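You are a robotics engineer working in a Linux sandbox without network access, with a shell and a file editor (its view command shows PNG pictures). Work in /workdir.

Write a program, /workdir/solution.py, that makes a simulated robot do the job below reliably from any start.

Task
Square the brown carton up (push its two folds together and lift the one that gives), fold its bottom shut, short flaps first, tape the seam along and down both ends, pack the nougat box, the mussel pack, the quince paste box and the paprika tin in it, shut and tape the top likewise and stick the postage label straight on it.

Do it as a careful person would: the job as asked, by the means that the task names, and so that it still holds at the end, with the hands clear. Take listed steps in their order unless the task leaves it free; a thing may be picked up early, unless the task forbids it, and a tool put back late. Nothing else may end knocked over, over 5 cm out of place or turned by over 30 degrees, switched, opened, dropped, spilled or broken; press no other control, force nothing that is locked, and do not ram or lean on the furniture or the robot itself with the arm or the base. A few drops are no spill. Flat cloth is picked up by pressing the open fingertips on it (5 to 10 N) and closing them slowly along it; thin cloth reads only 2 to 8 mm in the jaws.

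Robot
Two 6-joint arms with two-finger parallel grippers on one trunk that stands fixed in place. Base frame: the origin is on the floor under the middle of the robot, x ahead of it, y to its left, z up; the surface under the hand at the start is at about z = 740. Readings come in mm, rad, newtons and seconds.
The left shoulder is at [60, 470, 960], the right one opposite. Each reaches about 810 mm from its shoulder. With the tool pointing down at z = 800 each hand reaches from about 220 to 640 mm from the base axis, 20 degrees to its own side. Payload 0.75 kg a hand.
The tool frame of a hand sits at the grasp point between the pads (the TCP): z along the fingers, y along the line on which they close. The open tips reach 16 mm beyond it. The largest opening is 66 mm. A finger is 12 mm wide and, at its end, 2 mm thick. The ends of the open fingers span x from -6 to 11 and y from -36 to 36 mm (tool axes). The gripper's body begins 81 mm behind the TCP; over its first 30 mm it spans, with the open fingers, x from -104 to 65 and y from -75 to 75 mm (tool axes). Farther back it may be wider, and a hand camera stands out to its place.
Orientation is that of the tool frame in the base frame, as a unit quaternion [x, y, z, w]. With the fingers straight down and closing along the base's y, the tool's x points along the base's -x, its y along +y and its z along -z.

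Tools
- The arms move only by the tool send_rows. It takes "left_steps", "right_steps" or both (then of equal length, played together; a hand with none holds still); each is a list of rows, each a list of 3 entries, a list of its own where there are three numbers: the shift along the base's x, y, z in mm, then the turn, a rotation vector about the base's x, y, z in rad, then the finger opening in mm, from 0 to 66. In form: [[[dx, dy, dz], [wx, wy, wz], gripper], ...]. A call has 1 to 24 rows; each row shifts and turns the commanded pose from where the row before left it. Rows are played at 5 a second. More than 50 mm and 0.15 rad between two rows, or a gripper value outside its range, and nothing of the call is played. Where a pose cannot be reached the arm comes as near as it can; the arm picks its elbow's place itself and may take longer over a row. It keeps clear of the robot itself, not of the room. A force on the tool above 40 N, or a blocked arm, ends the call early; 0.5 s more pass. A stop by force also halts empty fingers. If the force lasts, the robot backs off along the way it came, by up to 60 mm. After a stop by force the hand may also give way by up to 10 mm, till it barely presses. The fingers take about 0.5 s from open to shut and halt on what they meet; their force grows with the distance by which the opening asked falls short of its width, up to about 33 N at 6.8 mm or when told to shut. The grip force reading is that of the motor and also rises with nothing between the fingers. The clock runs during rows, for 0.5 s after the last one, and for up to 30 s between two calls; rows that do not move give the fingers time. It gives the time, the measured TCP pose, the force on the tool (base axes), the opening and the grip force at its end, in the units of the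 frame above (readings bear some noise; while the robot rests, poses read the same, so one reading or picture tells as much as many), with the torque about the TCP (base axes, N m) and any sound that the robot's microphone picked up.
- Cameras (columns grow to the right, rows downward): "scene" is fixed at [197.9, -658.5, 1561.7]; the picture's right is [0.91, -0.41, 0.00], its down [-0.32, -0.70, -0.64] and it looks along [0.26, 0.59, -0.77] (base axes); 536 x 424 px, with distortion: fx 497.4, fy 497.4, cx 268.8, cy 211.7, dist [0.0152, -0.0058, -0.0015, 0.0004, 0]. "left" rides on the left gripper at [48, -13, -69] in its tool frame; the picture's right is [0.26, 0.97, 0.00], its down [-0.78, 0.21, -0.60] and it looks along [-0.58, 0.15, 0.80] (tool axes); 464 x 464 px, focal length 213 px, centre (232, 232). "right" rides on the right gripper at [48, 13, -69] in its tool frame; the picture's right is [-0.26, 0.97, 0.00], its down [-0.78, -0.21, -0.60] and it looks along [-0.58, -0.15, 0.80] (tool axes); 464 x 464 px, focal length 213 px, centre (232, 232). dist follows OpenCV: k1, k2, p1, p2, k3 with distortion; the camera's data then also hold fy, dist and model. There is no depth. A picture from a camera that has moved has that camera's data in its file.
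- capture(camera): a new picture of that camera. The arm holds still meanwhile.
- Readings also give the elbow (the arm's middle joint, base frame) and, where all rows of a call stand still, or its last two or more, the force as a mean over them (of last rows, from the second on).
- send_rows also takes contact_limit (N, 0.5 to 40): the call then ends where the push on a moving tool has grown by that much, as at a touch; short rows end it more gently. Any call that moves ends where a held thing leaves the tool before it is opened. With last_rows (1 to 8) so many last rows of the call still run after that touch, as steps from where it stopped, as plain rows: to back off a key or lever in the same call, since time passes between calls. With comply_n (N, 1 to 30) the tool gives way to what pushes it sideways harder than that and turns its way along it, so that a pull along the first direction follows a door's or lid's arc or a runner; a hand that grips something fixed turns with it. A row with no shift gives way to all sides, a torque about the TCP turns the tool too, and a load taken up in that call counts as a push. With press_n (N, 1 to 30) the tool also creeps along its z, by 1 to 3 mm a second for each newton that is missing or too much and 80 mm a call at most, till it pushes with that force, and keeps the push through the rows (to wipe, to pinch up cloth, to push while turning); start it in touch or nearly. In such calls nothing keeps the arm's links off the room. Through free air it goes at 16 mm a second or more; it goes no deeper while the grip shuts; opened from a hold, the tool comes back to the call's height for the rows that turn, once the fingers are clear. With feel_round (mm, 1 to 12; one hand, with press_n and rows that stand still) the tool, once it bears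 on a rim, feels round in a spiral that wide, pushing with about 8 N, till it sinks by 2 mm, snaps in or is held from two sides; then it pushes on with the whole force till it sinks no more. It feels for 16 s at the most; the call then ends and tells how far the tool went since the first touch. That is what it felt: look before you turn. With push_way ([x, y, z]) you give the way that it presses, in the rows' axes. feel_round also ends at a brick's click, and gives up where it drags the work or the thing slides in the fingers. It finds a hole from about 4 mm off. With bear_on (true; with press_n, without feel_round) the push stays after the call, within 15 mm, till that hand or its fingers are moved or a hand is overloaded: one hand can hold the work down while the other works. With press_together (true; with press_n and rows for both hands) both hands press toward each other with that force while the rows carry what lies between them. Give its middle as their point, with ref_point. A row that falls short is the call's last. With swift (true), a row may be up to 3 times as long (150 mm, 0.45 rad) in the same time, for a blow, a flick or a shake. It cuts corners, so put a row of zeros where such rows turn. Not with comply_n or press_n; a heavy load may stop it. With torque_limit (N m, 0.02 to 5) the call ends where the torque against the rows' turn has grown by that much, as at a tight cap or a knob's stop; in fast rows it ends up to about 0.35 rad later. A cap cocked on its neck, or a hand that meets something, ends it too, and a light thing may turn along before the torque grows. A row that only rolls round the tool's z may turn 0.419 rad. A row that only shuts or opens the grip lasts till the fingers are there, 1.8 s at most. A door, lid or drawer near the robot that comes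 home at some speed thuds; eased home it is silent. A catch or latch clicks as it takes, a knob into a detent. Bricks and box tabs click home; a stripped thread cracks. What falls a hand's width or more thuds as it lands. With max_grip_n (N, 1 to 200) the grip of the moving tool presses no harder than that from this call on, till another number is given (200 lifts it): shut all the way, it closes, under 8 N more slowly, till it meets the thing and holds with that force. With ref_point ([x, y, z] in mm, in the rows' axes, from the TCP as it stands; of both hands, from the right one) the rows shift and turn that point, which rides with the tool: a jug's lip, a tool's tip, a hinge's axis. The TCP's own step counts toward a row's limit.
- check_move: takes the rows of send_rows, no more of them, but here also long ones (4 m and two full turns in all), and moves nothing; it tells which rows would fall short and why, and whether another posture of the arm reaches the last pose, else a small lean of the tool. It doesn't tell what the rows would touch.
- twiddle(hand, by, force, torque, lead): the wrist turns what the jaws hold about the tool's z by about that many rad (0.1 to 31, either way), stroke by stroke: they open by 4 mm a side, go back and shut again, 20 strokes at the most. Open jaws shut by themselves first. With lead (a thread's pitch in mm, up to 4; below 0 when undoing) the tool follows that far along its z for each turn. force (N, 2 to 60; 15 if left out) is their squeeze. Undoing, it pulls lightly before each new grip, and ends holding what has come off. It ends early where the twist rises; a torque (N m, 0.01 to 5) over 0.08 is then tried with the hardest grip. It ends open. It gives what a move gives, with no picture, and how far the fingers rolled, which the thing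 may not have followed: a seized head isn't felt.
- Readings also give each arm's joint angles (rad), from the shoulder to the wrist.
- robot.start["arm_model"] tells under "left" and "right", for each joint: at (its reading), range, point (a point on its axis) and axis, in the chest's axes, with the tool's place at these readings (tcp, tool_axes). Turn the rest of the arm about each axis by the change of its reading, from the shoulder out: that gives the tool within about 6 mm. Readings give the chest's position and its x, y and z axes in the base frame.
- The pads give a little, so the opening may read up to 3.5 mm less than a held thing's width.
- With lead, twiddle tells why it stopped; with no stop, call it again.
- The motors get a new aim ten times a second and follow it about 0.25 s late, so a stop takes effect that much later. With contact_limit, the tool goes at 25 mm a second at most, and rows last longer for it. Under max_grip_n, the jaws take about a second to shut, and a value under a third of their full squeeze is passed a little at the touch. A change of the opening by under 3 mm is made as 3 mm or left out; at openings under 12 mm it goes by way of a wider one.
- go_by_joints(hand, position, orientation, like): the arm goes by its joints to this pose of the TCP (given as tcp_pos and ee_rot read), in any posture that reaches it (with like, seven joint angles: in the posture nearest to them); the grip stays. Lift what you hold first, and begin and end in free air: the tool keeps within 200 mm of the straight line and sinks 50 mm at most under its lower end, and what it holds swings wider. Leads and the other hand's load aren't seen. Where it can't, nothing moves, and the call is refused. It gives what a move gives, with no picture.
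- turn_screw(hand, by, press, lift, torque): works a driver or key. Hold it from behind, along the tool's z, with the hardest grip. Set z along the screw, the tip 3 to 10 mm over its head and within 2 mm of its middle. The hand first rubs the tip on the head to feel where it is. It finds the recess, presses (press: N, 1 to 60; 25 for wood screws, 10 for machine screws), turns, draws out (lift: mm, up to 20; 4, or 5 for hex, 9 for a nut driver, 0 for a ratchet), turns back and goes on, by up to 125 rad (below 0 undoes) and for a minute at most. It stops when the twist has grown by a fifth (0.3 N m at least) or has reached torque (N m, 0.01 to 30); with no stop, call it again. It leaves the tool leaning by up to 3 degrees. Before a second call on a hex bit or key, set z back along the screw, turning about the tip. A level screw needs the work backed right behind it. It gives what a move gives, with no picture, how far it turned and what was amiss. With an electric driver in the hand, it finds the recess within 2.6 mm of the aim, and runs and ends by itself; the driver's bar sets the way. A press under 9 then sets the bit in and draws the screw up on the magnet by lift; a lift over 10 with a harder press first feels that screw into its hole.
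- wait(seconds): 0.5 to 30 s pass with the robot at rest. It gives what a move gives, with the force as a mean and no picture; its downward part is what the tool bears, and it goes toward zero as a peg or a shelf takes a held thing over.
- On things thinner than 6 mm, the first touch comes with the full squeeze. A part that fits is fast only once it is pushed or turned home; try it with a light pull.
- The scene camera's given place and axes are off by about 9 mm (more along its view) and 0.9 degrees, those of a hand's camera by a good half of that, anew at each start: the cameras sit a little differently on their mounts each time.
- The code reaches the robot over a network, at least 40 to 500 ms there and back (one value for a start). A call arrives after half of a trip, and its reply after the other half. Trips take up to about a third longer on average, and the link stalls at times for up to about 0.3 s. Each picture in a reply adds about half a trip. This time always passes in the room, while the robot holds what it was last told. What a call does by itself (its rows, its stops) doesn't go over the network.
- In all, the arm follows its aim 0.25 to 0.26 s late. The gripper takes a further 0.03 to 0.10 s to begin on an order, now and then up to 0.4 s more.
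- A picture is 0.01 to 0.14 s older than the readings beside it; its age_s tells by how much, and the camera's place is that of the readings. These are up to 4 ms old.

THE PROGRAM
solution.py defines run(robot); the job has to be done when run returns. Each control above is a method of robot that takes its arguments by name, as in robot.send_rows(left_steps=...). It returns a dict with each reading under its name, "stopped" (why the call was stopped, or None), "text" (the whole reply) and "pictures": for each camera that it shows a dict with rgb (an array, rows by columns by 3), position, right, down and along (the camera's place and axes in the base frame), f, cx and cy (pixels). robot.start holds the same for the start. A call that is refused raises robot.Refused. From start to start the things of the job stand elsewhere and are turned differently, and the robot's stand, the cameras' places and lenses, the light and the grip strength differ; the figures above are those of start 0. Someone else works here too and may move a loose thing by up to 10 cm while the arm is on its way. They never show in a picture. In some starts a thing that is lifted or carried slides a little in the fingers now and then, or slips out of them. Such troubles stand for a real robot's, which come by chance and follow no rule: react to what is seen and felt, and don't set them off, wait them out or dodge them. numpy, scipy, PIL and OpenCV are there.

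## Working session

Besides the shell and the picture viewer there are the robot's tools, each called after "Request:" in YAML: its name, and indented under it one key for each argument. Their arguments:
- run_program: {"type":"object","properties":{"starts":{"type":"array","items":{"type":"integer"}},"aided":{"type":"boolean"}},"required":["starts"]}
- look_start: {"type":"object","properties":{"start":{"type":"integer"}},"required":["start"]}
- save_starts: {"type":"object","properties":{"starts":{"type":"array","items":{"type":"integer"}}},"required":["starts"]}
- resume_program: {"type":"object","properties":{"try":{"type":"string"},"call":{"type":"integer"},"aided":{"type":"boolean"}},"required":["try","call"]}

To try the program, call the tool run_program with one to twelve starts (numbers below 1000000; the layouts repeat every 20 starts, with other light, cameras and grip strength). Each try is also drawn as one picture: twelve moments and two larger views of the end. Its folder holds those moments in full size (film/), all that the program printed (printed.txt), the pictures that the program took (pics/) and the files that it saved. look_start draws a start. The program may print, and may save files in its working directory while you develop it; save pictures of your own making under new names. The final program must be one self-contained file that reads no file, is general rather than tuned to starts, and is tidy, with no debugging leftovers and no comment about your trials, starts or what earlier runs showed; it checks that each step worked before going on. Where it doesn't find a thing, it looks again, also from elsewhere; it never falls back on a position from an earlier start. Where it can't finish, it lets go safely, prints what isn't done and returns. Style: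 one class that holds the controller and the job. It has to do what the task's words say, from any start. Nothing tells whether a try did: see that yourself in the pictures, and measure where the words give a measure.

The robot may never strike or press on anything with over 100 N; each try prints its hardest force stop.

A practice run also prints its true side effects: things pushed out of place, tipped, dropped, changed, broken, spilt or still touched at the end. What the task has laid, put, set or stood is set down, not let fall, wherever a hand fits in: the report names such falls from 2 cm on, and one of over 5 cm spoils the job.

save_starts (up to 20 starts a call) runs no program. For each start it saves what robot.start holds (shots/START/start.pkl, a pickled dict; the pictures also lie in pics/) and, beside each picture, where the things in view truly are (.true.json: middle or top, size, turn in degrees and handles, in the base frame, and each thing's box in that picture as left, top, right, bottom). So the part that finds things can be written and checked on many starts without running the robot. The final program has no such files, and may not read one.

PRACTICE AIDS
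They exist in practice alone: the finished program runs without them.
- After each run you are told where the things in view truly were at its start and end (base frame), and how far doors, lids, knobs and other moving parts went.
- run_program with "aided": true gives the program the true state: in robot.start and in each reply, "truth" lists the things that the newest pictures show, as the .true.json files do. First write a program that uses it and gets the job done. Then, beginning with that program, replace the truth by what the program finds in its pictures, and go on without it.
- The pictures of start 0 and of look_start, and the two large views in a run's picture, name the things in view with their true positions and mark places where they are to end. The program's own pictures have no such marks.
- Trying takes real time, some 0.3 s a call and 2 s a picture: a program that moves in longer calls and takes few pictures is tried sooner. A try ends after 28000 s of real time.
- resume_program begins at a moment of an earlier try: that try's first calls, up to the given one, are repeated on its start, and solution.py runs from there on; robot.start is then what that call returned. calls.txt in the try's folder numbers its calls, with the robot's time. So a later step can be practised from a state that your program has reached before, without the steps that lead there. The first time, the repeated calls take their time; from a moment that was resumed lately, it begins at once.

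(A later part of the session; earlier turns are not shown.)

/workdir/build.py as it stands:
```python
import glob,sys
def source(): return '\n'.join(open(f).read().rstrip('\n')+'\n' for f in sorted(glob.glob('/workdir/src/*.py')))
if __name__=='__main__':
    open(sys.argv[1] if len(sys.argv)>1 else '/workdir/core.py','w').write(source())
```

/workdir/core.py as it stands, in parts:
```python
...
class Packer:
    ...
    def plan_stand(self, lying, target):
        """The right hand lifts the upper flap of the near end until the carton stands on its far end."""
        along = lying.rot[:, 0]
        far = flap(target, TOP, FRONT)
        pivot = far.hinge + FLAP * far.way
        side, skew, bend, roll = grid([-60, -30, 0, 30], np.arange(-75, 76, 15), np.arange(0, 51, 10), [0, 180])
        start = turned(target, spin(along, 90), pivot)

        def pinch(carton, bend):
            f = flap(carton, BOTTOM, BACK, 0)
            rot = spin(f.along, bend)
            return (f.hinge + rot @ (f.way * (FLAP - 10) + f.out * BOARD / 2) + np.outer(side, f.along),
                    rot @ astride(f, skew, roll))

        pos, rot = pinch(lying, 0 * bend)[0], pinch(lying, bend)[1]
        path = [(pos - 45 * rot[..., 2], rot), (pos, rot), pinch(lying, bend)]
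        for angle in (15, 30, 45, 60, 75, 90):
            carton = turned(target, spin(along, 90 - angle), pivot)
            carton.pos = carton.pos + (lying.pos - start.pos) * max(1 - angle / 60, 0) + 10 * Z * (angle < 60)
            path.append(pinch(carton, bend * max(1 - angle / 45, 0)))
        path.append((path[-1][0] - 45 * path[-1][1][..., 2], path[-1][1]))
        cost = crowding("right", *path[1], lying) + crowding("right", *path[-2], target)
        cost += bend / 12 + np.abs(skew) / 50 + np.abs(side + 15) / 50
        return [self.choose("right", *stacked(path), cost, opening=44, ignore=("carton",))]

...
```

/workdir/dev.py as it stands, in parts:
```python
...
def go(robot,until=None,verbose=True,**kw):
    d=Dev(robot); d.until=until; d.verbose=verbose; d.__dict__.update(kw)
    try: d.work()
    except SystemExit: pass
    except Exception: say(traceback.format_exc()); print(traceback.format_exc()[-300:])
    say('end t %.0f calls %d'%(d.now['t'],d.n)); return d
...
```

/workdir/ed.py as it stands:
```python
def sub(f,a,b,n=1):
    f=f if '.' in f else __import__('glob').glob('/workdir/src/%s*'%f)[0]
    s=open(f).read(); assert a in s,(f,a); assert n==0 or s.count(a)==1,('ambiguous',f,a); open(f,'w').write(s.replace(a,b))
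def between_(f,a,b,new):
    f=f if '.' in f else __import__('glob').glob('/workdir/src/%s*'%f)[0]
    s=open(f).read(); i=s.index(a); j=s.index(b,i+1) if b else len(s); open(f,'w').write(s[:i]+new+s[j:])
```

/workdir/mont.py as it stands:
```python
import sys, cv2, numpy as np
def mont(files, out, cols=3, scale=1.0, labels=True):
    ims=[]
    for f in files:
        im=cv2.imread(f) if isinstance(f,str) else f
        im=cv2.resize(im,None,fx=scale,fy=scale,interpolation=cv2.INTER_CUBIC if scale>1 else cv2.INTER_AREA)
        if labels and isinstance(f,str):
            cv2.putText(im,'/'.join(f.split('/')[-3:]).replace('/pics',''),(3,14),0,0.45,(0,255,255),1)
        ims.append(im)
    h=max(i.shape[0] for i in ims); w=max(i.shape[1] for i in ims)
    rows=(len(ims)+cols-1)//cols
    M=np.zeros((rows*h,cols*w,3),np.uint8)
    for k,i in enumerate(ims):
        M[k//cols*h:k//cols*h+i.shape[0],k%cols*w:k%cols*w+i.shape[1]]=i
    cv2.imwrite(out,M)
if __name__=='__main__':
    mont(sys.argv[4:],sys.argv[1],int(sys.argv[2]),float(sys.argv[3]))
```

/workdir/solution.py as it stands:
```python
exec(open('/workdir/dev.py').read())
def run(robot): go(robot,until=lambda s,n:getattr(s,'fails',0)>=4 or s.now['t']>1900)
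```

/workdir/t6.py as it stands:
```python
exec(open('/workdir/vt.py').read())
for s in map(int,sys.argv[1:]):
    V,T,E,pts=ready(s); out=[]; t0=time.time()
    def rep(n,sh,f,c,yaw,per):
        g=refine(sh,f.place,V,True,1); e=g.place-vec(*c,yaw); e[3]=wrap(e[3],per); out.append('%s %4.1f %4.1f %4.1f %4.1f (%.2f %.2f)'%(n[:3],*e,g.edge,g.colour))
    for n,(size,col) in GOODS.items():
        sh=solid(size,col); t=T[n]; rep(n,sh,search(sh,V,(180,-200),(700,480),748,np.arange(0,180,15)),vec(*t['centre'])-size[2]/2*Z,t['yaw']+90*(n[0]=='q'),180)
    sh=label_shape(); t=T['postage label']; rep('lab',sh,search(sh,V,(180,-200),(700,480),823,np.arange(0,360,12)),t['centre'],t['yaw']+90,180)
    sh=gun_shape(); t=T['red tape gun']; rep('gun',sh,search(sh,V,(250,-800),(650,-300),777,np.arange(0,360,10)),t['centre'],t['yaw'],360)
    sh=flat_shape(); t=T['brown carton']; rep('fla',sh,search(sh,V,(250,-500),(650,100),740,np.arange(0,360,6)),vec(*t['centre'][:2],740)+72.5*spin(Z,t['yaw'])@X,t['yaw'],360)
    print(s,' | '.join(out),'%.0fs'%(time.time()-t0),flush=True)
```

```bash
cd /workdir && export OMP_NUM_THREADS=1 OPENBLAS_NUM_THREADS=1; python3 - <<'EOF'
from ed import *
sub('50','cost += bend / 12 + np.abs(skew)','cost += bend / 12 + 3 * (bend > 30) + np.abs(skew)')
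EOF
cat vt.py | head -30; (python3 t6.py 0 1 2 3 4 5 6 7 8 9 > /tmp/a.txt 2>&1 &); python3 t6.py 10 11 12 13 14 15 16 17 18 19 > /tmp/b.txt 2>&1; sleep 5; cat /tmp/a.txt /tmp/b.txt | sed 's/  */ /g' | cut -c1-260
```

```text
exec(open('/workdir/dev.py').read())
from mont import mont
def arm_balls(h,q,gap):
    f,b=hand_balls(h,gap); l=np.vstack([f,b]); e,w,p,R=links(h,q); part=np.linspace(0,1,8)[:,None]
    return np.vstack([p+l[:,:3]@R.T,e+part*(w-e),shoulder(h)+part*(e-shoulder(h))]),np.r_[l[:,3]*1.05+3,np.full(8,42.),np.full(8,55.)]
def load(run):
    D=pickle.load(open(glob.glob('/workdir/runs/%s/survey.pkl'%run)[0],'rb')); V=[]; T={}
    for d in D:
        p=d['pic']; c=d['cam']; v=Record(camera=c,rgb=p['rgb'],focal=vec(p['f'],p.get('fy',p['f'])),centre=vec(p['cx'],p['cy']),pos=np.array(p['position']),rot=np.column_stack([p['right'],p['down'],p['along']]))
        if 'dist' in p: v.rgb=cv2.undistort(v.rgb,np.array([[v.focal[0],0,v.centre[0]],[0,v.focal[1],v.centre[1]],[0,0,1]]),np.array(p['dist']))
        if c in SIDE: tp,tR=d['pose'][c]; v.mount=(v.pos-tp)@tR,tR.T@v.rot; v.joints=d['q'][c]
        else: v.mount=v.pos,v.rot
        B=[arm_balls(h,d['q'][h],66) for h in SIDE]; v.clear=open_sight(v,np.vstack([b[0] for b in B]),np.concatenate([b[1] for b in B])); V.append(v)
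        for t in d['truth']: T[t['name']]=t
    return V,T
def cal(s):
    V,T=load('08[012]_start%d'%s); f='/workdir/v/cal%d.pkl'%s
    if not os.path.exists(f): P=matches(V); pickle.dump((P,)+calibrate(V,P),open(f,'wb'))
    P,E,pts=pickle.load(open(f,"rb"))
    for v in V: v.pos,v.rot=true_camera(v,E[v.camera])
    return V,T,E,pts,P
def ready(s):
    V,T,E,pts,P=cal(s)
    for cam in ('left','right','scene'):
        W,G=colour_cast([v for v in V if v.camera==cam])
        for v in V:
            if v.camera==cam: v.tone=(tones(v.rgb)-W)*G; v.edges=edge_fields(v)
    return V,T,E,pts
0 nou -4.6 -3.4 -3.0 -0.8 (0.65 0.57) | mus -4.6 -4.6 -2.4 -1.0 (0.78 0.61) | qui -6.0 -5.4 -4.0 -1.1 (0.82 0.63) | pap -6.4 -4.6 -3.6 -0.7 (0.70 0.46) | lab -4.4 -6.0 -3.0 -0.8 (0.84 0.81) | gun -12.3 -4.9 -4.4 -0.7 (0.71 0.70) | fla -11.1 -6.9 1.6 -1.4 (0.59
1 nou 4.6 -1.8 1.4 -0.4 (0.66 0.48) | mus 4.8 -2.4 2.0 -1.0 (0.74 0.65) | qui 3.6 -3.4 2.0 -0.3 (0.72 0.71) | pap 3.0 -2.0 1.6 -1.5 (0.72 0.43) | lab 4.0 -3.6 3.4 -0.6 (0.84 0.79) | gun -2.0 -2.8 1.0 -0.4 (0.70 0.75) | fla 0.4 -5.6 5.0 -0.5 (0.60 0.80) 17s
2 nou -2.0 -2.0 1.0 -0.2 (0.62 0.53) | mus -0.6 -2.2 1.6 -0.5 (0.78 0.60) | qui 0.6 -3.0 1.4 -1.1 (0.73 0.66) | pap -1.0 -4.0 1.4 -1.2 (0.71 0.51) | lab 0.4 -1.0 2.4 -0.3 (0.76 0.77) | gun -6.6 -1.8 3.6 -0.7 (0.71 0.72) | fla -4.6 -1.3 9.0 -0.5 (0.59 0.77) 17s
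3 nou 5.6 -1.0 -1.0 -0.2 (0.65 0.63) | mus 5.4 -0.6 -1.0 0.0 (0.74 0.52) | qui 6.4 -1.6 -1.4 -0.2 (0.73 0.74) | pap 5.6 -0.4 -1.6 -1.5 (0.70 0.44) | lab 5.0 -1.0 0.4 0.1 (0.85 0.86) | gun 3.5 -0.4 -1.4 0.4 (0.68 0.73) | fla 3.8 -0.4 1.4 -0.2 (0.64 0.73) 16s
4 nou -4.4 3.4 -2.6 0.3 (0.67 0.56) | mus -3.4 4.0 -2.0 0.0 (0.78 0.56) | qui -2.4 4.8 -3.4 0.5 (0.78 0.67) | pap -2.6 3.6 -3.6 -0.2 (0.78 0.44) | lab -3.0 5.4 -2.4 0.1 (0.84 0.85) | gun 4.7 2.5 -3.6 0.2 (0.68 0.76) | fla -1.1 4.5 3.0 1.2 (0.63 0.79) 16s
5 nou -2.0 -1.0 0.4 -0.3 (0.67 0.51) | mus -3.0 -1.0 0.0 -0.2 (0.59 0.49) | qui -4.0 0.6 0.6 0.2 (0.79 0.61) | pap -3.4 0.0 0.0 0.9 (0.73 0.53) | lab -4.6 -0.6 1.0 -0.2 (0.87 0.85) | gun -8.1 0.3 -0.4 -0.8 (0.69 0.71) | fla -6.3 -2.3 -0.6 -0.1 (0.62 0.73) 16s
6 nou 1.6 4.6 1.2 0.2 (0.72 0.60) | mus 1.6 4.4 1.0 -0.0 (0.74 0.64) | qui 0.4 4.4 0.4 0.5 (0.50 0.56) | pap 0.4 5.4 0.4 -1.0 (0.68 0.56) | lab 0.2 4.0 1.6 0.0 (0.81 0.86) | gun 6.5 3.2 0.0 0.3 (0.73 0.70) | fla 4.2 1.1 5.0 0.2 (0.64 0.81) 17s
7 nou 0.0 -0.2 -2.4 -0.3 (0.70 0.67) | mus -0.4 -0.4 -2.4 -0.0 (0.69 0.56) | qui -1.6 0.4 -1.8 -0.3 (0.84 0.56) | pap -1.4 0.8 -1.8 -1.2 (0.72 0.52) | lab -1.0 -1.2 -1.6 -0.3 (0.85 0.82) | gun -6.4 0.6 -0.6 -0.2 (0.72 0.76) | fla -6.1 -2.7 2.6 0.5 (0.59 0.66) 
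8 nou -3.0 2.6 0.6 0.6 (0.63 0.56) | mus -2.4 3.0 0.6 -0.3 (0.76 0.55) | qui -2.0 3.4 -0.4 0.1 (0.74 0.79) | pap -3.0 3.0 -0.6 0.4 (0.74 0.47) | lab -3.4 3.4 2.4 0.3 (0.83 0.83) | gun 2.2 1.5 -4.6 0.4 (0.74 0.71) | fla 0.3 3.3 -1.4 0.7 (0.63 0.82) 17s
9 nou 3.8 1.8 -2.0 0.1 (0.58 0.63) | mus 3.4 1.0 -2.0 0.3 (0.76 0.53) | qui 2.8 2.4 -3.4 -0.8 (0.68 0.67) | pap 3.6 2.4 -2.2 0.4 (0.69 0.43) | lab 2.4 2.4 -1.8 -0.2 (0.81 0.84) | gun 8.1 2.1 -2.6 0.9 (0.73 0.68) | fla 5.7 0.1 0.0 0.2 (0.61 0.82) 17s
10 nou 0.4 3.6 -2.0 0.5 (0.66 0.57) | mus 0.6 4.4 -2.6 0.2 (0.76 0.57) | qui -1.0 5.2 -4.4 0.2 (0.78 0.76) | pap 0.6 4.4 -5.0 -0.6 (0.70 0.45) | lab -0.4 4.0 -2.0 0.4 (0.85 0.81) | gun 7.8 1.7 -2.4 4.6 (0.68 0.79) | fla 4.2 1.9 -0.4 0.6 (0.58 0.58) 17s
11 nou 8.6 -2.6 -2.0 0.2 (0.68 0.64) | mus 8.0 -2.4 -0.6 0.5 (0.63 0.57) | qui 8.4 -2.0 -1.4 0.7 (0.68 0.69) | pap 8.6 -2.6 -1.6 1.2 (0.71 0.49) | lab 7.4 -1.4 0.0 0.4 (0.85 0.86) | gun 5.4 -1.1 -0.6 -0.6 (0.69 0.73) | fla 5.9 -0.6 3.0 0.1 (0.63 0.70) 17s
12 nou 0.0 -1.0 -1.4 0.0 (0.68 0.67) | mus -0.6 -0.6 -0.4 -0.5 (0.70 0.50) | qui -0.6 0.0 -1.4 -0.3 (0.60 0.67) | pap -0.4 -0.2 -2.0 0.7 (0.69 0.55) | lab -1.4 -0.4 0.4 -0.2 (0.85 0.85) | gun -0.4 1.0 -0.4 0.4 (0.71 0.74) | fla -2.1 1.5 5.0 0.7 (0.63 0.75) 17s
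13 nou -3.4 0.8 -1.8 0.8 (0.68 0.56) | mus -3.0 0.8 -1.4 1.0 (0.80 0.61) | qui -1.6 1.4 -2.4 1.1 (0.83 0.67) | pap -3.0 0.6 -2.4 0.4 (0.73 0.44) | lab -3.4 2.4 -0.6 0.8 (0.85 0.84) | gun 1.7 2.1 -4.4 1.0 (0.70 0.70) | fla -2.1 1.5 0.0 0.2 (0.60 0.53) 16s
14 nou -2.4 -0.4 0.0 0.1 (0.55 0.56) | mus -2.4 -0.6 0.0 -0.3 (0.53 0.41) | qui -2.4 0.0 -0.4 0.2 (0.81 0.62) | pap -2.6 0.0 -1.0 -0.1 (0.70 0.54) | lab -2.4 -0.4 1.4 0.3 (0.83 0.79) | gun -0.6 0.5 0.4 0.5 (0.74 0.75) | fla -1.7 -3.7 5.0 -0.6 (0.59 0.76) 16s
15 nou 0.4 -1.8 1.8 -0.3 (0.68 0.76) | mus 0.8 -1.0 1.6 -0.5 (0.69 0.47) | qui 0.6 -2.4 2.0 0.1 (0.74 0.75) | pap 0.0 -2.0 1.2 -0.3 (0.71 0.53) | lab -0.4 -1.4 4.4 0.1 (0.84 0.84) | gun 0.9 -1.9 0.6 -0.2 (0.70 0.74) | fla -0.6 -4.3 5.6 0.3 (0.60 0.42) 17s
16 nou 2.4 3.0 -2.0 0.3 (0.72 0.64) | mus 2.6 2.4 -1.6 0.2 (0.63 0.60) | qui 0.8 1.0 -1.4 0.5 (0.70 0.77) | pap 1.2 2.0 -2.0 0.8 (0.69 0.49) | lab 2.0 1.0 0.0 0.4 (0.84 0.83) | gun 8.2 1.1 -4.0 2.5 (0.70 0.74) | fla 6.6 -0.2 -1.0 0.2 (0.61 0.62) 16s
17 nou 2.4 -2.0 -2.0 0.7 (0.62 0.62) | mus 2.0 -1.6 -3.0 0.5 (0.74 0.54) | qui 3.4 -0.8 -4.4 0.6 (0.73 0.64) | pap 3.0 -1.6 -3.8 -0.6 (0.73 0.47) | lab 2.0 -1.6 -2.4 0.5 (0.84 0.84) | gun 3.6 -2.0 -8.6 0.6 (0.72 0.70) | fla 2.8 -0.6 -4.0 -0.1 (0.64 0.73) 17s
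18 nou -11.0 3.0 -0.4 0.3 (0.67 0.54) | mus -10.4 3.0 1.0 0.3 (0.62 0.57) | qui -10.0 2.0 1.4 0.5 (0.83 0.62) | pap -11.0 4.0 0.0 0.6 (0.76 0.50) | lab -9.4 3.4 2.8 0.7 (0.85 0.85) | gun -3.5 6.4 3.8 1.0 (0.66 0.74) | fla -6.5 2.1 3.6 0.6 (0.59 0.69) 17s
19 nou -4.6 -1.6 -2.6 -0.4 (0.67 0.58) | mus -4.2 -1.0 -2.0 -0.5 (0.70 0.50) | qui -4.2 -1.0 -2.4 -0.8 (0.82 0.68) | pap -4.6 -1.2 -2.4 -0.9 (0.77 0.52) | lab -4.0 -1.0 -1.4 -0.4 (0.87 0.87) | gun -4.9 -2.1 -2.6 2.5 (0.72 0.68) | fla -5.1 -3.0 -1.0 0.1 (0.62 0
```

```bash
cd /workdir && cat > stub_dev.py <<'EOF'
exec(open('/workdir/dev.py').read())
def run(robot): go(robot,until=lambda s,n:getattr(s,'fails',0)>=5 or s.now['t']>2400)
EOF
cp stub_dev.py solution.py
```

```text
(no output)
```

Request:
run_program:
  starts: [122,123,125,127,129,111,126,130]
  aided: true

```text
start 122: the program ran to its end; ended at 905 s after 451 calls; force stops 0; side effects: none; picture: runs/101_start122/film.png
truly, at the start (base frame, mm): brown carton middle [450.0, -105.0, 742.0], turned -74.0 degrees; nougat box middle [337.0, 97.0, 759.0], turned -7.0 degrees; brown carton inside top [410.0, -116.0, 816.0], turned -74.0 degrees; mussel pack middle [335.0, 184.0, 762.0], turned -12.0 degrees; quince paste box middle [474.0, 263.0, 766.0], turned -13.0 degrees; paprika tin middle [456.0, 145.0, 781.0], turned -3.0 degrees; postage label middle [353.0, 297.0, 823.0], turned -9.0 degrees; brown carton left bottom flap middle [363.0, -96.0, 748.0], turned to 0.0 degrees (shut 90.0, open 0.0); brown carton front bottom flap middle [369.0, -128.0, 742.0], turned to 0.0 degrees (shut 90.0, open 0.0); brown carton left wall middle [441.0, -73.0, 748.0], turned to 2.0 degrees (shut 90.0, open 0.0); brown carton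 left top flap middle [519.0, -51.0, 748.0], turned to 0.0 degrees (shut 90.0, open 0.0); brown carton back bottom flap middle [409.0, -267.0, 751.0], turned to 0.0 degrees (shut 90.0, open 0.0); parcel board middle [391.0, 216.0, 744.0], turned -9.0 degrees; brown carton front top flap middle [532.0, -81.0, 742.0], turned to 0.0 degrees (shut 90.0, open 0.0); label feeder middle [357.0, 323.0, 785.0], turned -9.0 degrees; brown carton back wall middle [490.0, -244.0, 751.0], turned to 178.0 degrees (shut 90.0, open 0.0)
truly, at the end (base frame, mm): brown carton middle [375.0, -363.0, 790.0], turned 162.0 degrees; nougat box middle [337.0, -276.0, 758.0], turned -107.0 degrees; brown carton inside top [398.0, -293.0, 748.0], turned 162.0 degrees; mussel pack middle [454.0, -309.0, 761.0], turned -104.0 degrees; quince paste box middle [474.0, 263.0, 766.0], turned -13.0 degrees; paprika tin middle [332.0, 85.0, 781.0], turned 1.0 degrees; postage label middle [353.0, 297.0, 823.0], turned -9.0 degrees; brown carton front top flap middle [366.0, -391.0, 861.0], turned to -52.3 degrees (shut 90.0, open 0.0); parcel board middle [391.0, 216.0, 744.0], turned -9.0 degrees; brown carton right top flap middle [293.0, -258.0, 871.0], turned to -0.0 degrees (shut 90.0, open 0.0); brown carton left top flap middle [497.0, -325.0, 871.0], turned to -0.3 degrees (shut 90.0, open 0.0); label feeder middle [357.0, 323.0, 785.0], turned -9.0 degrees; brown carton right wall middle [293.0, -258.0, 790.0], turned to 87.4 degrees (shut 90.0, open 0.0); brown carton back top flap middle [424.0, -194.0, 863.0], turned to -48.0 degrees (shut 90.0, open 0.0); brown carton front bottom flap middle [386.0, -328.0, 742.0], turned to 90.3 degrees (shut 90.0, open 0.0); brown carton left wall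 middle [496.0, -325.0, 790.0], turned to 87.4 degrees (shut 90.0, open 0.0)
truly, parts that move: brown carton left bottom flap turns from 90 (shut) to 0 (open) degrees: 0 at the start, 0 to 152.9 on the way, 89.9 at the end; brown carton front bottom flap turns from 90 (shut) to 0 (open) degrees: 0 at the start, 0 to 90.5 on the way, 90.3 at the end; brown carton left wall turns from 90 (shut) to 0 (open) degrees: 2 at the start, 2 to 135 on the way, 87.4 at the end; brown carton left top flap turns from 90 (shut) to 0 (open) degrees: 0 at the start, -0.4 to 0 on the way, -0.3 at the end; brown carton back bottom flap turns from 90 (shut) to 0 (open) degrees: 0 at the start, -4.4 to 90.4 on the way, 90.3 at the end; brown carton front top flap turns from 90 (shut) to 0 (open) degrees: 0 at the start, -93.5 to 9.9 on the way, -52.3 at the end; brown carton back wall turns from 90 (shut) to 0 (open) degrees: 178 at the start, 45 to 178 on the way, 92.6 at the end; brown carton back top flap turns from 90 (shut) to 0 (open) degrees: 0 at the start, -86.8 to 3 on the way, -48 at the end
pack_next: no hand can take the quince paste box
pack_next: no hand can take the quince paste box
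pack_next: no hand can take the quince paste box
pack_next: no hand can take the quince paste box
pack_next: no hand can take the quince paste box

start 123: the program ran to its end; ended at 1447 s after 794 calls; force stops 0; side effects: none; picture: runs/101_start123/film.png
truly, at the start (base frame, mm): nougat box middle [382.0, 156.0, 759.0], turned -87.0 degrees; brown carton inside top [433.0, -130.0, 816.0], turned -100.0 degrees; mussel pack middle [467.0, 173.0, 762.0], turned -92.0 degrees; quince paste box middle [569.0, 50.0, 766.0], turned -93.0 degrees; paprika tin middle [449.0, 47.0, 781.0], turned -83.0 degrees; postage label middle [582.0, 175.0, 823.0], turned -89.0 degrees; parcel board middle [508.0, 124.0, 744.0], turned -89.0 degrees; brown carton back bottom flap middle [364.0, -265.0, 751.0], turned to 0.0 degrees (shut 90.0, open 0.0); brown carton front bottom flap middle [391.0, -122.0, 742.0], turned to 0.0 degrees (shut 90.0, open 0.0); brown carton left bottom flap middle [401.0, -91.0, 748.0], turned to 0.0 degrees (shut 90.0, open 0.0); brown carton back wall middle [448.0, -280.0, 751.0], turned to 178.0 degrees (shut 90.0, open 0.0); brown carton left wall middle [480.0, -106.0, 748.0], turned to 2.0 degrees (shut 90.0, open 0.0); label feeder middle [608.0, 176.0, 785.0], turned -89.0 degrees; brown carton back top flap middle [532.0, -296.0, 751.0], turned to 0.0 degrees (shut 90.0, open 0.0); brown carton left top flap middle [560.0, -121.0, 748.0], turned to 0.0 degrees (shut 90.0, open 0.0); brown carton front top flap middle [558.0, -153.0, 742.0], turned to 0.0 degrees (shut 90.0, open 0.0)
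truly, at the end (base frame, mm): brown carton middle [392.0, -215.0, 790.0], turned 157.0 degrees; postage label middle [435.0, -115.0, 840.0], turned -111.0 degrees; red tape gun middle [510.0, -537.0, 777.0], turned -7.0 degrees; tape gun board middle [500.0, -549.0, 744.0], turned -94.0 degrees; brown carton front top flap middle [406.0, -181.0, 838.0], turned to 90.3 degrees (shut 90.0, open 0.0)
truly, parts that move: brown carton back bottom flap turns from 90 (shut) to 0 (open) degrees: 0 at the start, -1.5 to 90.3 on the way, 90 at the end; brown carton front bottom flap turns from 90 (shut) to 0 (open) degrees: 0 at the start, -0.1 to 90.4 on the way, 90 at the end; brown carton left bottom flap turns from 90 (shut) to 0 (open) degrees: 0 at the start, 0 to 151.9 on the way, 89.7 at the end; brown carton back wall turns from 90 (shut) to 0 (open) degrees: 178 at the start, 45 to 178 on the way, 90.9 at the end; brown carton left wall turns from 90 (shut) to 0 (open) degrees: 2 at the start, 2 to 135 on the way, 89.1 at the end; brown carton back top flap turns from 90 (shut) to 0 (open) degrees: 0 at the start, -86.5 to 90.1 on the way, 90.1 at the end; brown carton left top flap turns from 90 (shut) to 0 (open) degrees: 0 at the start, -1.4 to 142.4 on the way, 90 at the end; brown carton front top flap turns from 90 (shut) to 0 (open) degrees: 0 at the start, -93.1 to 90.4 on the way, 90.3 at the end

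start 125: the program ran to its end; ended at 894 s after 497 calls; force stops 0; side effects: none; picture: runs/101_start125/film.png
truly, at the start (base frame, mm): brown carton middle [358.0, -229.0, 742.0], turned -94.0 degrees; nougat box middle [448.0, 209.0, 759.0], turned 174.0 degrees; brown carton inside top [316.0, -226.0, 816.0], turned -94.0 degrees; mussel pack middle [452.0, 122.0, 762.0], turned 169.0 degrees; quince paste box middle [315.0, 40.0, 766.0], turned 168.0 degrees; paprika tin middle [331.0, 159.0, 781.0], turned 178.0 degrees; postage label middle [437.0, 8.0, 823.0], turned 172.0 degrees; brown carton back top flap middle [433.0, -379.0, 751.0], turned to 0.0 degrees (shut 90.0, open 0.0); brown carton back wall middle [348.0, -374.0, 751.0], turned to 178.0 degrees (shut 90.0, open 0.0); label feeder middle [433.0, -17.0, 785.0], turned 172.0 degrees; brown carton front top flap middle [443.0, -235.0, 742.0], turned to 0.0 degrees (shut 90.0, open 0.0); brown carton left top flap middle [441.0, -202.0, 748.0], turned to 0.0 degrees (shut 90.0, open 0.0); parcel board middle [397.0, 89.0, 744.0], turned 172.0 degrees; brown carton left wall middle [360.0, -196.0, 748.0], turned to 2.0 degrees (shut 90.0, open 0.0); brown carton back bottom flap middle [263.0, -368.0, 751.0], turned to 0.0 degrees (shut 90.0, open 0.0); brown carton front bottom flap middle [273.0, -223.0, 742.0], turned to 0.0 degrees (shut 90.0, open 0.0)
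truly, at the end (base frame, mm): brown carton middle [357.0, -330.0, 860.0], turned -25.0 degrees; nougat box middle [448.0, 209.0, 759.0], turned 174.0 degrees; brown carton inside top [389.0, -263.0, 903.0], turned -25.0 degrees; mussel pack middle [452.0, 123.0, 762.0], turned 169.0 degrees; quince paste box middle [315.0, 40.0, 766.0], turned 168.0 degrees; paprika tin middle [331.0, 159.0, 781.0], turned 178.0 degrees; postage label middle [437.0, 9.0, 823.0], turned 172.0 degrees; brown carton front bottom flap middle [373.0, -297.0, 908.0], turned to 90.2 degrees (shut 90.0, open 0.0); brown carton right bottom flap middle [455.0, -293.0, 905.0], turned to 89.9 degrees (shut 90.0, open 0.0); brown carton left bottom flap middle [327.0, -235.0, 905.0], turned to 89.9 degrees (shut 90.0, open 0.0); red tape gun middle [418.0, -577.0, 777.0], turned -2.0 degrees; tape gun board middle [412.0, -587.0, 744.0], turned -91.0 degrees; brown carton back bottom flap middle [410.0, -232.0, 909.0], turned to 90.1 degrees (shut 90.0, open 0.0); brown carton front top flap middle [361.0, -321.0, 776.0], turned to 12.9 degrees (shut 90.0, open 0.0); brown carton right wall middle [488.0, -309.0, 861.0], turned to 87.6 degrees (shut 90.0, open 0.0); brown carton left wall middle [295.0, -218.0, 861.0], turned to 87.6 degrees (shut 90.0, open 0.0)
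truly, parts that move: brown carton back top flap turns from 90 (shut) to 0 (open) degrees: 0 at the start, -0.1 to 6.8 on the way, 1.2 at the end; brown carton back wall turns from 90 (shut) to 0 (open) degrees: 178 at the start, 45 to 178 on the way, 92.4 at the end; brown carton front top flap turns from 90 (shut) to 0 (open) degrees: 0 at the start, 0 to 30.6 on the way, 12.9 at the end; brown carton left top flap turns from 90 (shut) to 0 (open) degrees: 0 at the start, -1.1 to 5.8 on the way, 1.4 at the end; brown carton left wall turns from 90 (shut) to 0 (open) degrees: 2 at the start, 2 to 135 on the way, 87.6 at the end; brown carton back bottom flap turns from 90 (shut) to 0 (open) degrees: 0 at the start, -13.9 to 90.2 on the way, 90.1 at the end; brown carton front bottom flap turns from 90 (shut) to 0 (open) degrees: 0 at the start, -0.1 to 90.5 on the way, 90.2 at the end; brown carton left bottom flap turns from 90 (shut) to 0 (open) degrees: 0 at the start, 0 to 151.8 on the way, 89.9 at the end
stand_up: stopped in row 10 (right hand): the held thing left the tool; the commanded pose is now the measured one
stand_up: stopped in row 11 (right hand): the held thing left the tool; the commanded pose is now the measured one
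roll_over: the carton is not as it should be
roll_over: the carton is not as it should be
Stopped, as the carton is not to be found. Not done: turning it over, packing it, shutting and taping its top, sticking the label on.

start 127: the program ran to its end; ended at 1386 s after 737 calls; force stops 0; side effects: none; picture: runs/101_start127/film.png
truly, at the start (base frame, mm): brown carton middle [395.0, -170.0, 742.0], turned -86.0 degrees; nougat box middle [430.0, 270.0, 759.0], turned -168.0 degrees; brown carton inside top [353.0, -173.0, 816.0], turned -86.0 degrees; mussel pack middle [460.0, 189.0, 762.0], turned -173.0 degrees; quince paste box middle [355.0, 68.0, 766.0], turned -174.0 degrees; paprika tin middle [334.0, 186.0, 781.0], turned -164.0 degrees; postage label middle [481.0, 76.0, 823.0], turned -170.0 degrees; label feeder middle [485.0, 51.0, 785.0], turned -170.0 degrees; parcel board middle [418.0, 141.0, 744.0], turned -170.0 degrees; brown carton left bottom flap middle [312.0, -143.0, 748.0], turned to 0.0 degrees (shut 90.0, open 0.0); brown carton left wall middle [393.0, -138.0, 748.0], turned to 2.0 degrees (shut 90.0, open 0.0); brown carton front bottom flap middle [310.0, -176.0, 742.0], turned to 0.0 degrees (shut 90.0, open 0.0); brown carton left top flap middle [474.0, -132.0, 748.0], turned to 0.0 degrees (shut 90.0, open 0.0); brown carton front top flap middle [480.0, -164.0, 742.0], turned to 0.0 degrees (shut 90.0, open 0.0); brown carton back bottom flap middle [320.0, -321.0, 751.0], turned to 0.0 degrees (shut 90.0, open 0.0); brown carton back wall middle [405.0, -315.0, 751.0], turned to 178.0 degrees (shut 90.0, open 0.0)
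truly, at the end (base frame, mm): brown carton middle [385.0, -212.0, 790.0], turned -176.0 degrees; postage label middle [376.0, -103.0, 840.0], turned 92.0 degrees; red tape gun middle [475.0, -555.0, 777.0], turned -1.0 degrees; tape gun board middle [468.0, -564.0, 744.0], turned -89.0 degrees; brown carton front top flap middle [382.0, -175.0, 838.0], turned to 90.4 degrees (shut 90.0, open 0.0); brown carton right top flap middle [309.0, -142.0, 834.0], turned to 90.4 degrees (shut 90.0, open 0.0)
truly, parts that move: brown carton left bottom flap turns from 90 (shut) to 0 (open) degrees: 0 at the start, 0 to 151.5 on the way, 89.7 at the end; brown carton left wall turns from 90 (shut) to 0 (open) degrees: 2 at the start, 2 to 135 on the way, 89.3 at the end; brown carton front bottom flap turns from 90 (shut) to 0 (open) degrees: 0 at the start, -0.1 to 90.6 on the way, 90.1 at the end; brown carton left top flap turns from 90 (shut) to 0 (open) degrees: 0 at the start, -0.8 to 142.2 on the way, 90.2 at the end; brown carton front top flap turns from 90 (shut) to 0 (open) degrees: 0 at the start, -91 to 90.7 on the way, 90.4 at the end; brown carton back bottom flap turns from 90 (shut) to 0 (open) degrees: 0 at the start, -1.5 to 90.3 on the way, 90 at the end; brown carton back wall turns from 90 (shut) to 0 (open) degrees: 178 at the start, 45 to 178 on the way, 90.7 at the end; brown carton back top flap turns from 90 (shut) to 0 (open) degrees: 0 at the start, -85.8 to 90.3 on the way, 90.2 at the end

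start 129: the program ran to its end; ended at 1367 s after 775 calls; force stops 0; side effects: none; picture: runs/101_start129/film.png
truly, at the start (base frame, mm): brown carton middle [369.0, -137.0, 742.0], turned -67.0 degrees; nougat box middle [425.0, 100.0, 759.0], turned -11.0 degrees; brown carton inside top [331.0, -154.0, 816.0], turned -67.0 degrees; mussel pack middle [430.0, 186.0, 762.0], turned -16.0 degrees; quince paste box middle [575.0, 254.0, 766.0], turned -17.0 degrees; paprika tin middle [547.0, 138.0, 781.0], turned -7.0 degrees; postage label middle [456.0, 298.0, 823.0], turned -13.0 degrees; brown carton left wall middle [357.0, -107.0, 748.0], turned to 2.0 degrees (shut 90.0, open 0.0); brown carton back wall middle [426.0, -270.0, 751.0], turned to 178.0 degrees (shut 90.0, open 0.0); brown carton front bottom flap middle [291.0, -171.0, 742.0], turned to 0.0 degrees (shut 90.0, open 0.0); brown carton left bottom flap middle [282.0, -139.0, 748.0], turned to 0.0 degrees (shut 90.0, open 0.0); brown carton back bottom flap middle [348.0, -304.0, 751.0], turned to 0.0 degrees (shut 90.0, open 0.0); brown carton left top flap middle [431.0, -75.0, 748.0], turned to 0.0 degrees (shut 90.0, open 0.0); brown carton front top flap middle [448.0, -104.0, 742.0], turned to 0.0 degrees (shut 90.0, open 0.0); brown carton back top flap middle [505.0, -237.0, 751.0], turned to 0.0 degrees (shut 90.0, open 0.0); red tape gun middle [432.0, -508.0, 777.0], turned 1.0 degrees
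truly, at the end (base frame, mm): brown carton middle [339.0, -218.0, 790.0], turned 155.0 degrees; postage label middle [383.0, -119.0, 840.0], turned -115.0 degrees; red tape gun middle [442.0, -506.0, 777.0], turned 0.0 degrees; tape gun board middle [434.0, -520.0, 744.0], turned -89.0 degrees; label feeder middle [463.0, 323.0, 785.0], turned -13.0 degrees; brown carton front top flap middle [355.0, -184.0, 838.0], turned to 90.3 degrees (shut 90.0, open 0.0); brown carton left top flap middle [432.0, -180.0, 834.0], turned to 90.0 degrees (shut 90.0, open 0.0)
truly, parts that move: brown carton left wall turns from 90 (shut) to 0 (open) degrees: 2 at the start, 2 to 135 on the way, 88.3 at the end; brown carton back wall turns from 90 (shut) to 0 (open) degrees: 178 at the start, 45 to 178 on the way, 91.7 at the end; brown carton front bottom flap turns from 90 (shut) to 0 (open) degrees: 0 at the start, 0 to 90.4 on the way, 90 at the end; brown carton left bottom flap turns from 90 (shut) to 0 (open) degrees: 0 at the start, 0 to 152.7 on the way, 89.7 at the end; brown carton back bottom flap turns from 90 (shut) to 0 (open) degrees: 0 at the start, -1.5 to 90.3 on the way, 90 at the end; brown carton left top flap turns from 90 (shut) to 0 (open) degrees: 0 at the start, -1.5 to 142.8 on the way, 90 at the end; brown carton front top flap turns from 90 (shut) to 0 (open) degrees: 0 at the start, -89.9 to 90.4 on the way, 90.3 at the end; brown carton back top flap turns from 90 (shut) to 0 (open) degrees: 0 at the start, -88.9 to 89.9 on the way, 89.9 at the end

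start 111: the program ran to its end; ended at 1029 s after 508 calls; force stops 3, the hardest at 52 N; side effects: none; picture: runs/101_start111/film.png
truly, at the start (base frame, mm): nougat box middle [646.0, 78.0, 759.0], turned 92.0 degrees; brown carton inside top [459.0, -133.0, 816.0], turned -99.0 degrees; mussel pack middle [561.0, 62.0, 762.0], turned 87.0 degrees; quince paste box middle [460.0, 187.0, 766.0], turned 86.0 degrees; paprika tin middle [580.0, 188.0, 781.0], turned 96.0 degrees; postage label middle [446.0, 61.0, 823.0], turned 90.0 degrees; label feeder middle [420.0, 61.0, 785.0], turned 90.0 degrees; brown carton front bottom flap middle [416.0, -126.0, 742.0], turned to 0.0 degrees (shut 90.0, open 0.0); brown carton left bottom flap middle [425.0, -95.0, 748.0], turned to 0.0 degrees (shut 90.0, open 0.0); brown carton back bottom flap middle [393.0, -269.0, 751.0], turned to 0.0 degrees (shut 90.0, open 0.0); brown carton left wall middle [506.0, -108.0, 748.0], turned to 2.0 degrees (shut 90.0, open 0.0); brown carton back wall middle [477.0, -283.0, 751.0], turned to 178.0 degrees (shut 90.0, open 0.0); parcel board middle [521.0, 112.0, 744.0], turned 90.0 degrees; brown carton left top flap middle [586.0, -121.0, 748.0], turned to 0.0 degrees (shut 90.0, open 0.0); brown carton front top flap middle [584.0, -154.0, 742.0], turned to 0.0 degrees (shut 90.0, open 0.0); brown carton back top flap middle [561.0, -297.0, 751.0], turned to 0.0 degrees (shut 90.0, open 0.0)
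truly, at the end (base frame, mm): brown carton middle [383.0, -249.0, 861.0], turned -18.0 degrees; nougat box middle [647.0, 84.0, 759.0], turned 93.0 degrees; brown carton inside top [406.0, -179.0, 903.0], turned -18.0 degrees; mussel pack middle [562.0, 67.0, 762.0], turned 88.0 degrees; quince paste box middle [459.0, 190.0, 766.0], turned 87.0 degrees; paprika tin middle [579.0, 193.0, 781.0], turned 97.0 degrees; postage label middle [447.0, 65.0, 823.0], turned 91.0 degrees; brown carton left bottom flap middle [339.0, -157.0, 898.0], turned to 102.5 degrees (shut 90.0, open 0.0); brown carton front bottom flap middle [394.0, -214.0, 909.0], turned to 91.1 degrees (shut 90.0, open 0.0); brown carton left wall middle [305.0, -145.0, 861.0], turned to 89.6 degrees (shut 90.0, open 0.0); brown carton back bottom flap middle [418.0, -143.0, 909.0], turned to 91.0 degrees (shut 90.0, open 0.0); brown carton right bottom flap middle [474.0, -200.0, 899.0], turned to 100.8 degrees (shut 90.0, open 0.0); brown carton back wall middle [430.0, -108.0, 861.0], turned to 90.4 degrees (shut 90.0, open 0.0); brown carton left top flap middle [304.0, -145.0, 780.0], turned to -1.1 degrees (shut 90.0, open 0.0); brown carton right wall middle [508.0, -212.0, 861.0], turned to 89.6 degrees (shut 90.0, open 0.0); brown carton back top flap middle [430.0, -108.0, 776.0], turned to 0.4 degrees (shut 90.0, open 0.0)
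truly, parts that move: brown carton front bottom flap turns from 90 (shut) to 0 (open) degrees: 0 at the start, -0.5 to 91.6 on the way, 91.1 at the end; brown carton left bottom flap turns from 90 (shut) to 0 (open) degrees: 0 at the start, 0 to 155 on the way, 102.5 at the end; brown carton back bottom flap turns from 90 (shut) to 0 (open) degrees: 0 at the start, -6.1 to 91.1 on the way, 91 at the end; brown carton left wall turns from 90 (shut) to 0 (open) degrees: 2 at the start, 2 to 135 on the way, 89.6 at the end; brown carton back wall turns from 90 (shut) to 0 (open) degrees: 178 at the start, 45 to 178 on the way, 90.4 at the end; brown carton left top flap turns from 90 (shut) to 0 (open) degrees: 0 at the start, -1.3 to 4.3 on the way, -1.1 at the end; brown carton front top flap turns from 90 (shut) to 0 (open) degrees: 0 at the start, -7.3 to 5.6 on the way, 5.6 at the end; brown carton back top flap turns from 90 (shut) to 0 (open) degrees: 0 at the start, -1.4 to 9.4 on the way, 0.4 at the end
stand_up: stopped in row 4 (right hand): the held thing left the tool; the commanded pose is now the measured one
seal: the tape does not reach down both ends
carry: stopped in row 3 (right hand): the force on the tool passed its limit at 44 N (the readings are from after the stop); the commanded pose is now the measured one
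carry: stopped in row 3 (right hand): the force on the tool passed its limit at 43 N (the readings are from after the stop); the commanded pose is now the measured one
spread: stopped in row 10 (right hand): the force on the tool passed its limit at 52 N (the readings are from after the stop); the commanded pose is now the measured one

start 126: the program ran to its end; ended at 1348 s after 760 calls; force stops 0; side effects: none; picture: runs/101_start126/film.png
truly, at the start (base frame, mm): brown carton middle [431.0, -128.0, 742.0], turned -90.0 degrees; nougat box middle [572.0, 200.0, 759.0], turned 87.0 degrees; brown carton inside top [388.0, -128.0, 816.0], turned -90.0 degrees; mussel pack middle [486.0, 193.0, 762.0], turned 82.0 degrees; quince paste box middle [398.0, 326.0, 766.0], turned 81.0 degrees; paprika tin middle [518.0, 315.0, 781.0], turned 91.0 degrees; postage label middle [372.0, 203.0, 823.0], turned 85.0 degrees; label feeder middle [346.0, 206.0, 785.0], turned 85.0 degrees; brown carton left bottom flap middle [349.0, -95.0, 748.0], turned to 0.0 degrees (shut 90.0, open 0.0); brown carton front bottom flap middle [345.0, -128.0, 742.0], turned to 0.0 degrees (shut 90.0, open 0.0); brown carton left wall middle [431.0, -95.0, 748.0], turned to 2.0 degrees (shut 90.0, open 0.0); parcel board middle [451.0, 246.0, 744.0], turned 85.0 degrees; brown carton left top flap middle [512.0, -95.0, 748.0], turned to 0.0 degrees (shut 90.0, open 0.0); brown carton front top flap middle [516.0, -128.0, 742.0], turned to 0.0 degrees (shut 90.0, open 0.0); brown carton back bottom flap middle [345.0, -273.0, 751.0], turned to 0.0 degrees (shut 90.0, open 0.0); brown carton back wall middle [431.0, -273.0, 751.0], turned to 178.0 degrees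 (shut 90.0, open 0.0)
truly, at the end (base frame, mm): brown carton middle [371.0, -182.0, 790.0], turned -177.0 degrees; postage label middle [364.0, -73.0, 840.0], turned 91.0 degrees; red tape gun middle [468.0, -475.0, 777.0], turned 2.0 degrees; tape gun board middle [460.0, -490.0, 744.0], turned -90.0 degrees; label feeder middle [346.0, 205.0, 785.0], turned 85.0 degrees; parcel board middle [451.0, 246.0, 744.0], turned 85.0 degrees; brown carton front top flap middle [369.0, -146.0, 838.0], turned to 90.3 degrees (shut 90.0, open 0.0)
truly, parts that move: brown carton left bottom flap turns from 90 (shut) to 0 (open) degrees: 0 at the start, 0 to 154.5 on the way, 89.7 at the end; brown carton front bottom flap turns from 90 (shut) to 0 (open) degrees: 0 at the start, -0.1 to 90.5 on the way, 90 at the end; brown carton left wall turns from 90 (shut) to 0 (open) degrees: 2 at the start, 2 to 135 on the way, 88.6 at the end; brown carton left top flap turns from 90 (shut) to 0 (open) degrees: 0 at the start, -1.1 to 142.5 on the way, 90 at the end; brown carton front top flap turns from 90 (shut) to 0 (open) degrees: 0 at the start, -94.6 to 90.4 on the way, 90.3 at the end; brown carton back bottom flap turns from 90 (shut) to 0 (open) degrees: 0 at the start, -1.5 to 90.3 on the way, 90 at the end; brown carton back wall turns from 90 (shut) to 0 (open) degrees: 178 at the start, 45 to 178 on the way, 91.4 at the end; brown carton back top flap turns from 90 (shut) to 0 (open) degrees: 0 at the start, -86.3 to 90.3 on the way, 90.3 at the end

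start 130: the program ran to its end; ended at 836 s after 424 calls; force stops 0; side effects: carton front bottom is still touched; picture: runs/101_start130/film.png
truly, at the start (base frame, mm): brown carton middle [330.0, -305.0, 742.0], turned -73.0 degrees; nougat box middle [332.0, -79.0, 759.0], turned -7.0 degrees; brown carton inside top [290.0, -317.0, 816.0], turned -73.0 degrees; mussel pack middle [330.0, 7.0, 762.0], turned -12.0 degrees; quince paste box middle [470.0, 86.0, 766.0], turned -13.0 degrees; paprika tin middle [451.0, -32.0, 781.0], turned -3.0 degrees; postage label middle [348.0, 121.0, 823.0], turned -9.0 degrees; parcel board middle [386.0, 39.0, 744.0], turned -9.0 degrees; label feeder middle [353.0, 147.0, 785.0], turned -9.0 degrees; brown carton left wall middle [320.0, -273.0, 748.0], turned to 2.0 degrees (shut 90.0, open 0.0); brown carton back wall middle [373.0, -443.0, 751.0], turned to 178.0 degrees (shut 90.0, open 0.0); brown carton left top flap middle [398.0, -249.0, 748.0], turned to 0.0 degrees (shut 90.0, open 0.0); brown carton front top flap middle [411.0, -279.0, 742.0], turned to 0.0 degrees (shut 90.0, open 0.0); brown carton left bottom flap middle [243.0, -297.0, 748.0], turned to 0.0 degrees (shut 90.0, open 0.0); brown carton front bottom flap middle [249.0, -330.0, 742.0], turned to 0.0 degrees (shut 90.0, open 0.0); brown carton back top flap middle [454.0, -418.0, 751.0], turned to 0.0 degrees (shut 90.0, open 0.0)
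truly, at the end (base frame, mm): brown carton middle [271.0, -275.0, 834.0], turned 159.0 degrees; nougat box middle [332.0, -78.0, 759.0], turned -7.0 degrees; mussel pack middle [330.0, 8.0, 762.0], turned -12.0 degrees; quince paste box middle [470.0, 87.0, 766.0], turned -13.0 degrees; paprika tin middle [451.0, -32.0, 781.0], turned -3.0 degrees; postage label middle [349.0, 121.0, 823.0], turned -9.0 degrees; brown carton front top flap middle [310.0, -285.0, 910.0], turned to 1.4 degrees (shut 90.0, open 0.0); red tape gun middle [386.0, -652.0, 777.0], turned 6.0 degrees; tape gun board middle [387.0, -661.0, 744.0], turned -84.0 degrees; brown carton right top flap middle [242.0, -180.0, 955.0], turned to -0.9 degrees (shut 90.0, open 0.0); brown carton left top flap middle [418.0, -249.0, 855.0], turned to 0.9 degrees (shut 90.0, open 0.0); brown carton right wall middle [206.0, -170.0, 883.0], turned to 87.3 degrees (shut 90.0, open 0.0); brown carton left wall middle [382.0, -238.0, 783.0], turned to 87.3 degrees (shut 90.0, open 0.0); brown carton back top flap middle [355.0, -144.0, 907.0], turned to 0.1 degrees (shut 90.0, open 0.0); brown carton left bottom flap middle [331.0, -222.0, 761.0], turned to 89.8 degrees (shut 90.0, open 0.0); brown carton back bottom flap middle [282.0, -162.0, 790.0], turned to 89.9 degrees (shut 90.0, open 0.0)
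truly, parts that move: brown carton left wall turns from 90 (shut) to 0 (open) degrees: 2 at the start, 2 to 135 on the way, 87.3 at the end; brown carton back wall turns from 90 (shut) to 0 (open) degrees: 178 at the start, 45 to 178 on the way, 92.7 at the end; brown carton left top flap turns from 90 (shut) to 0 (open) degrees: 0 at the start, -1 to 2 on the way, 0.9 at the end; brown carton front top flap turns from 90 (shut) to 0 (open) degrees: 0 at the start, -8.1 to 2.6 on the way, 1.4 at the end; brown carton left bottom flap turns from 90 (shut) to 0 (open) degrees: 0 at the start, 0 to 153.7 on the way, 89.8 at the end; brown carton front bottom flap turns from 90 (shut) to 0 (open) degrees: 0 at the start, -3 to 90.4 on the way, 90.1 at the end; brown carton back top flap turns from 90 (shut) to 0 (open) degrees: 0 at the start, 0 to 2.7 on the way, 0.1 at the end; brown carton back bottom flap turns from 90 (shut) to 0 (open) degrees: 0 at the start, -8.3 to 90.3 on the way, 89.9 at the end
open_up: the left tips went over the fold
stand_up: the carton is not as it should be
roll_over: the carton is not as it should be
Stopped, as the carton is not to be found. Not done: turning it over, packing it, shutting and taping its top, sticking the label on.
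```

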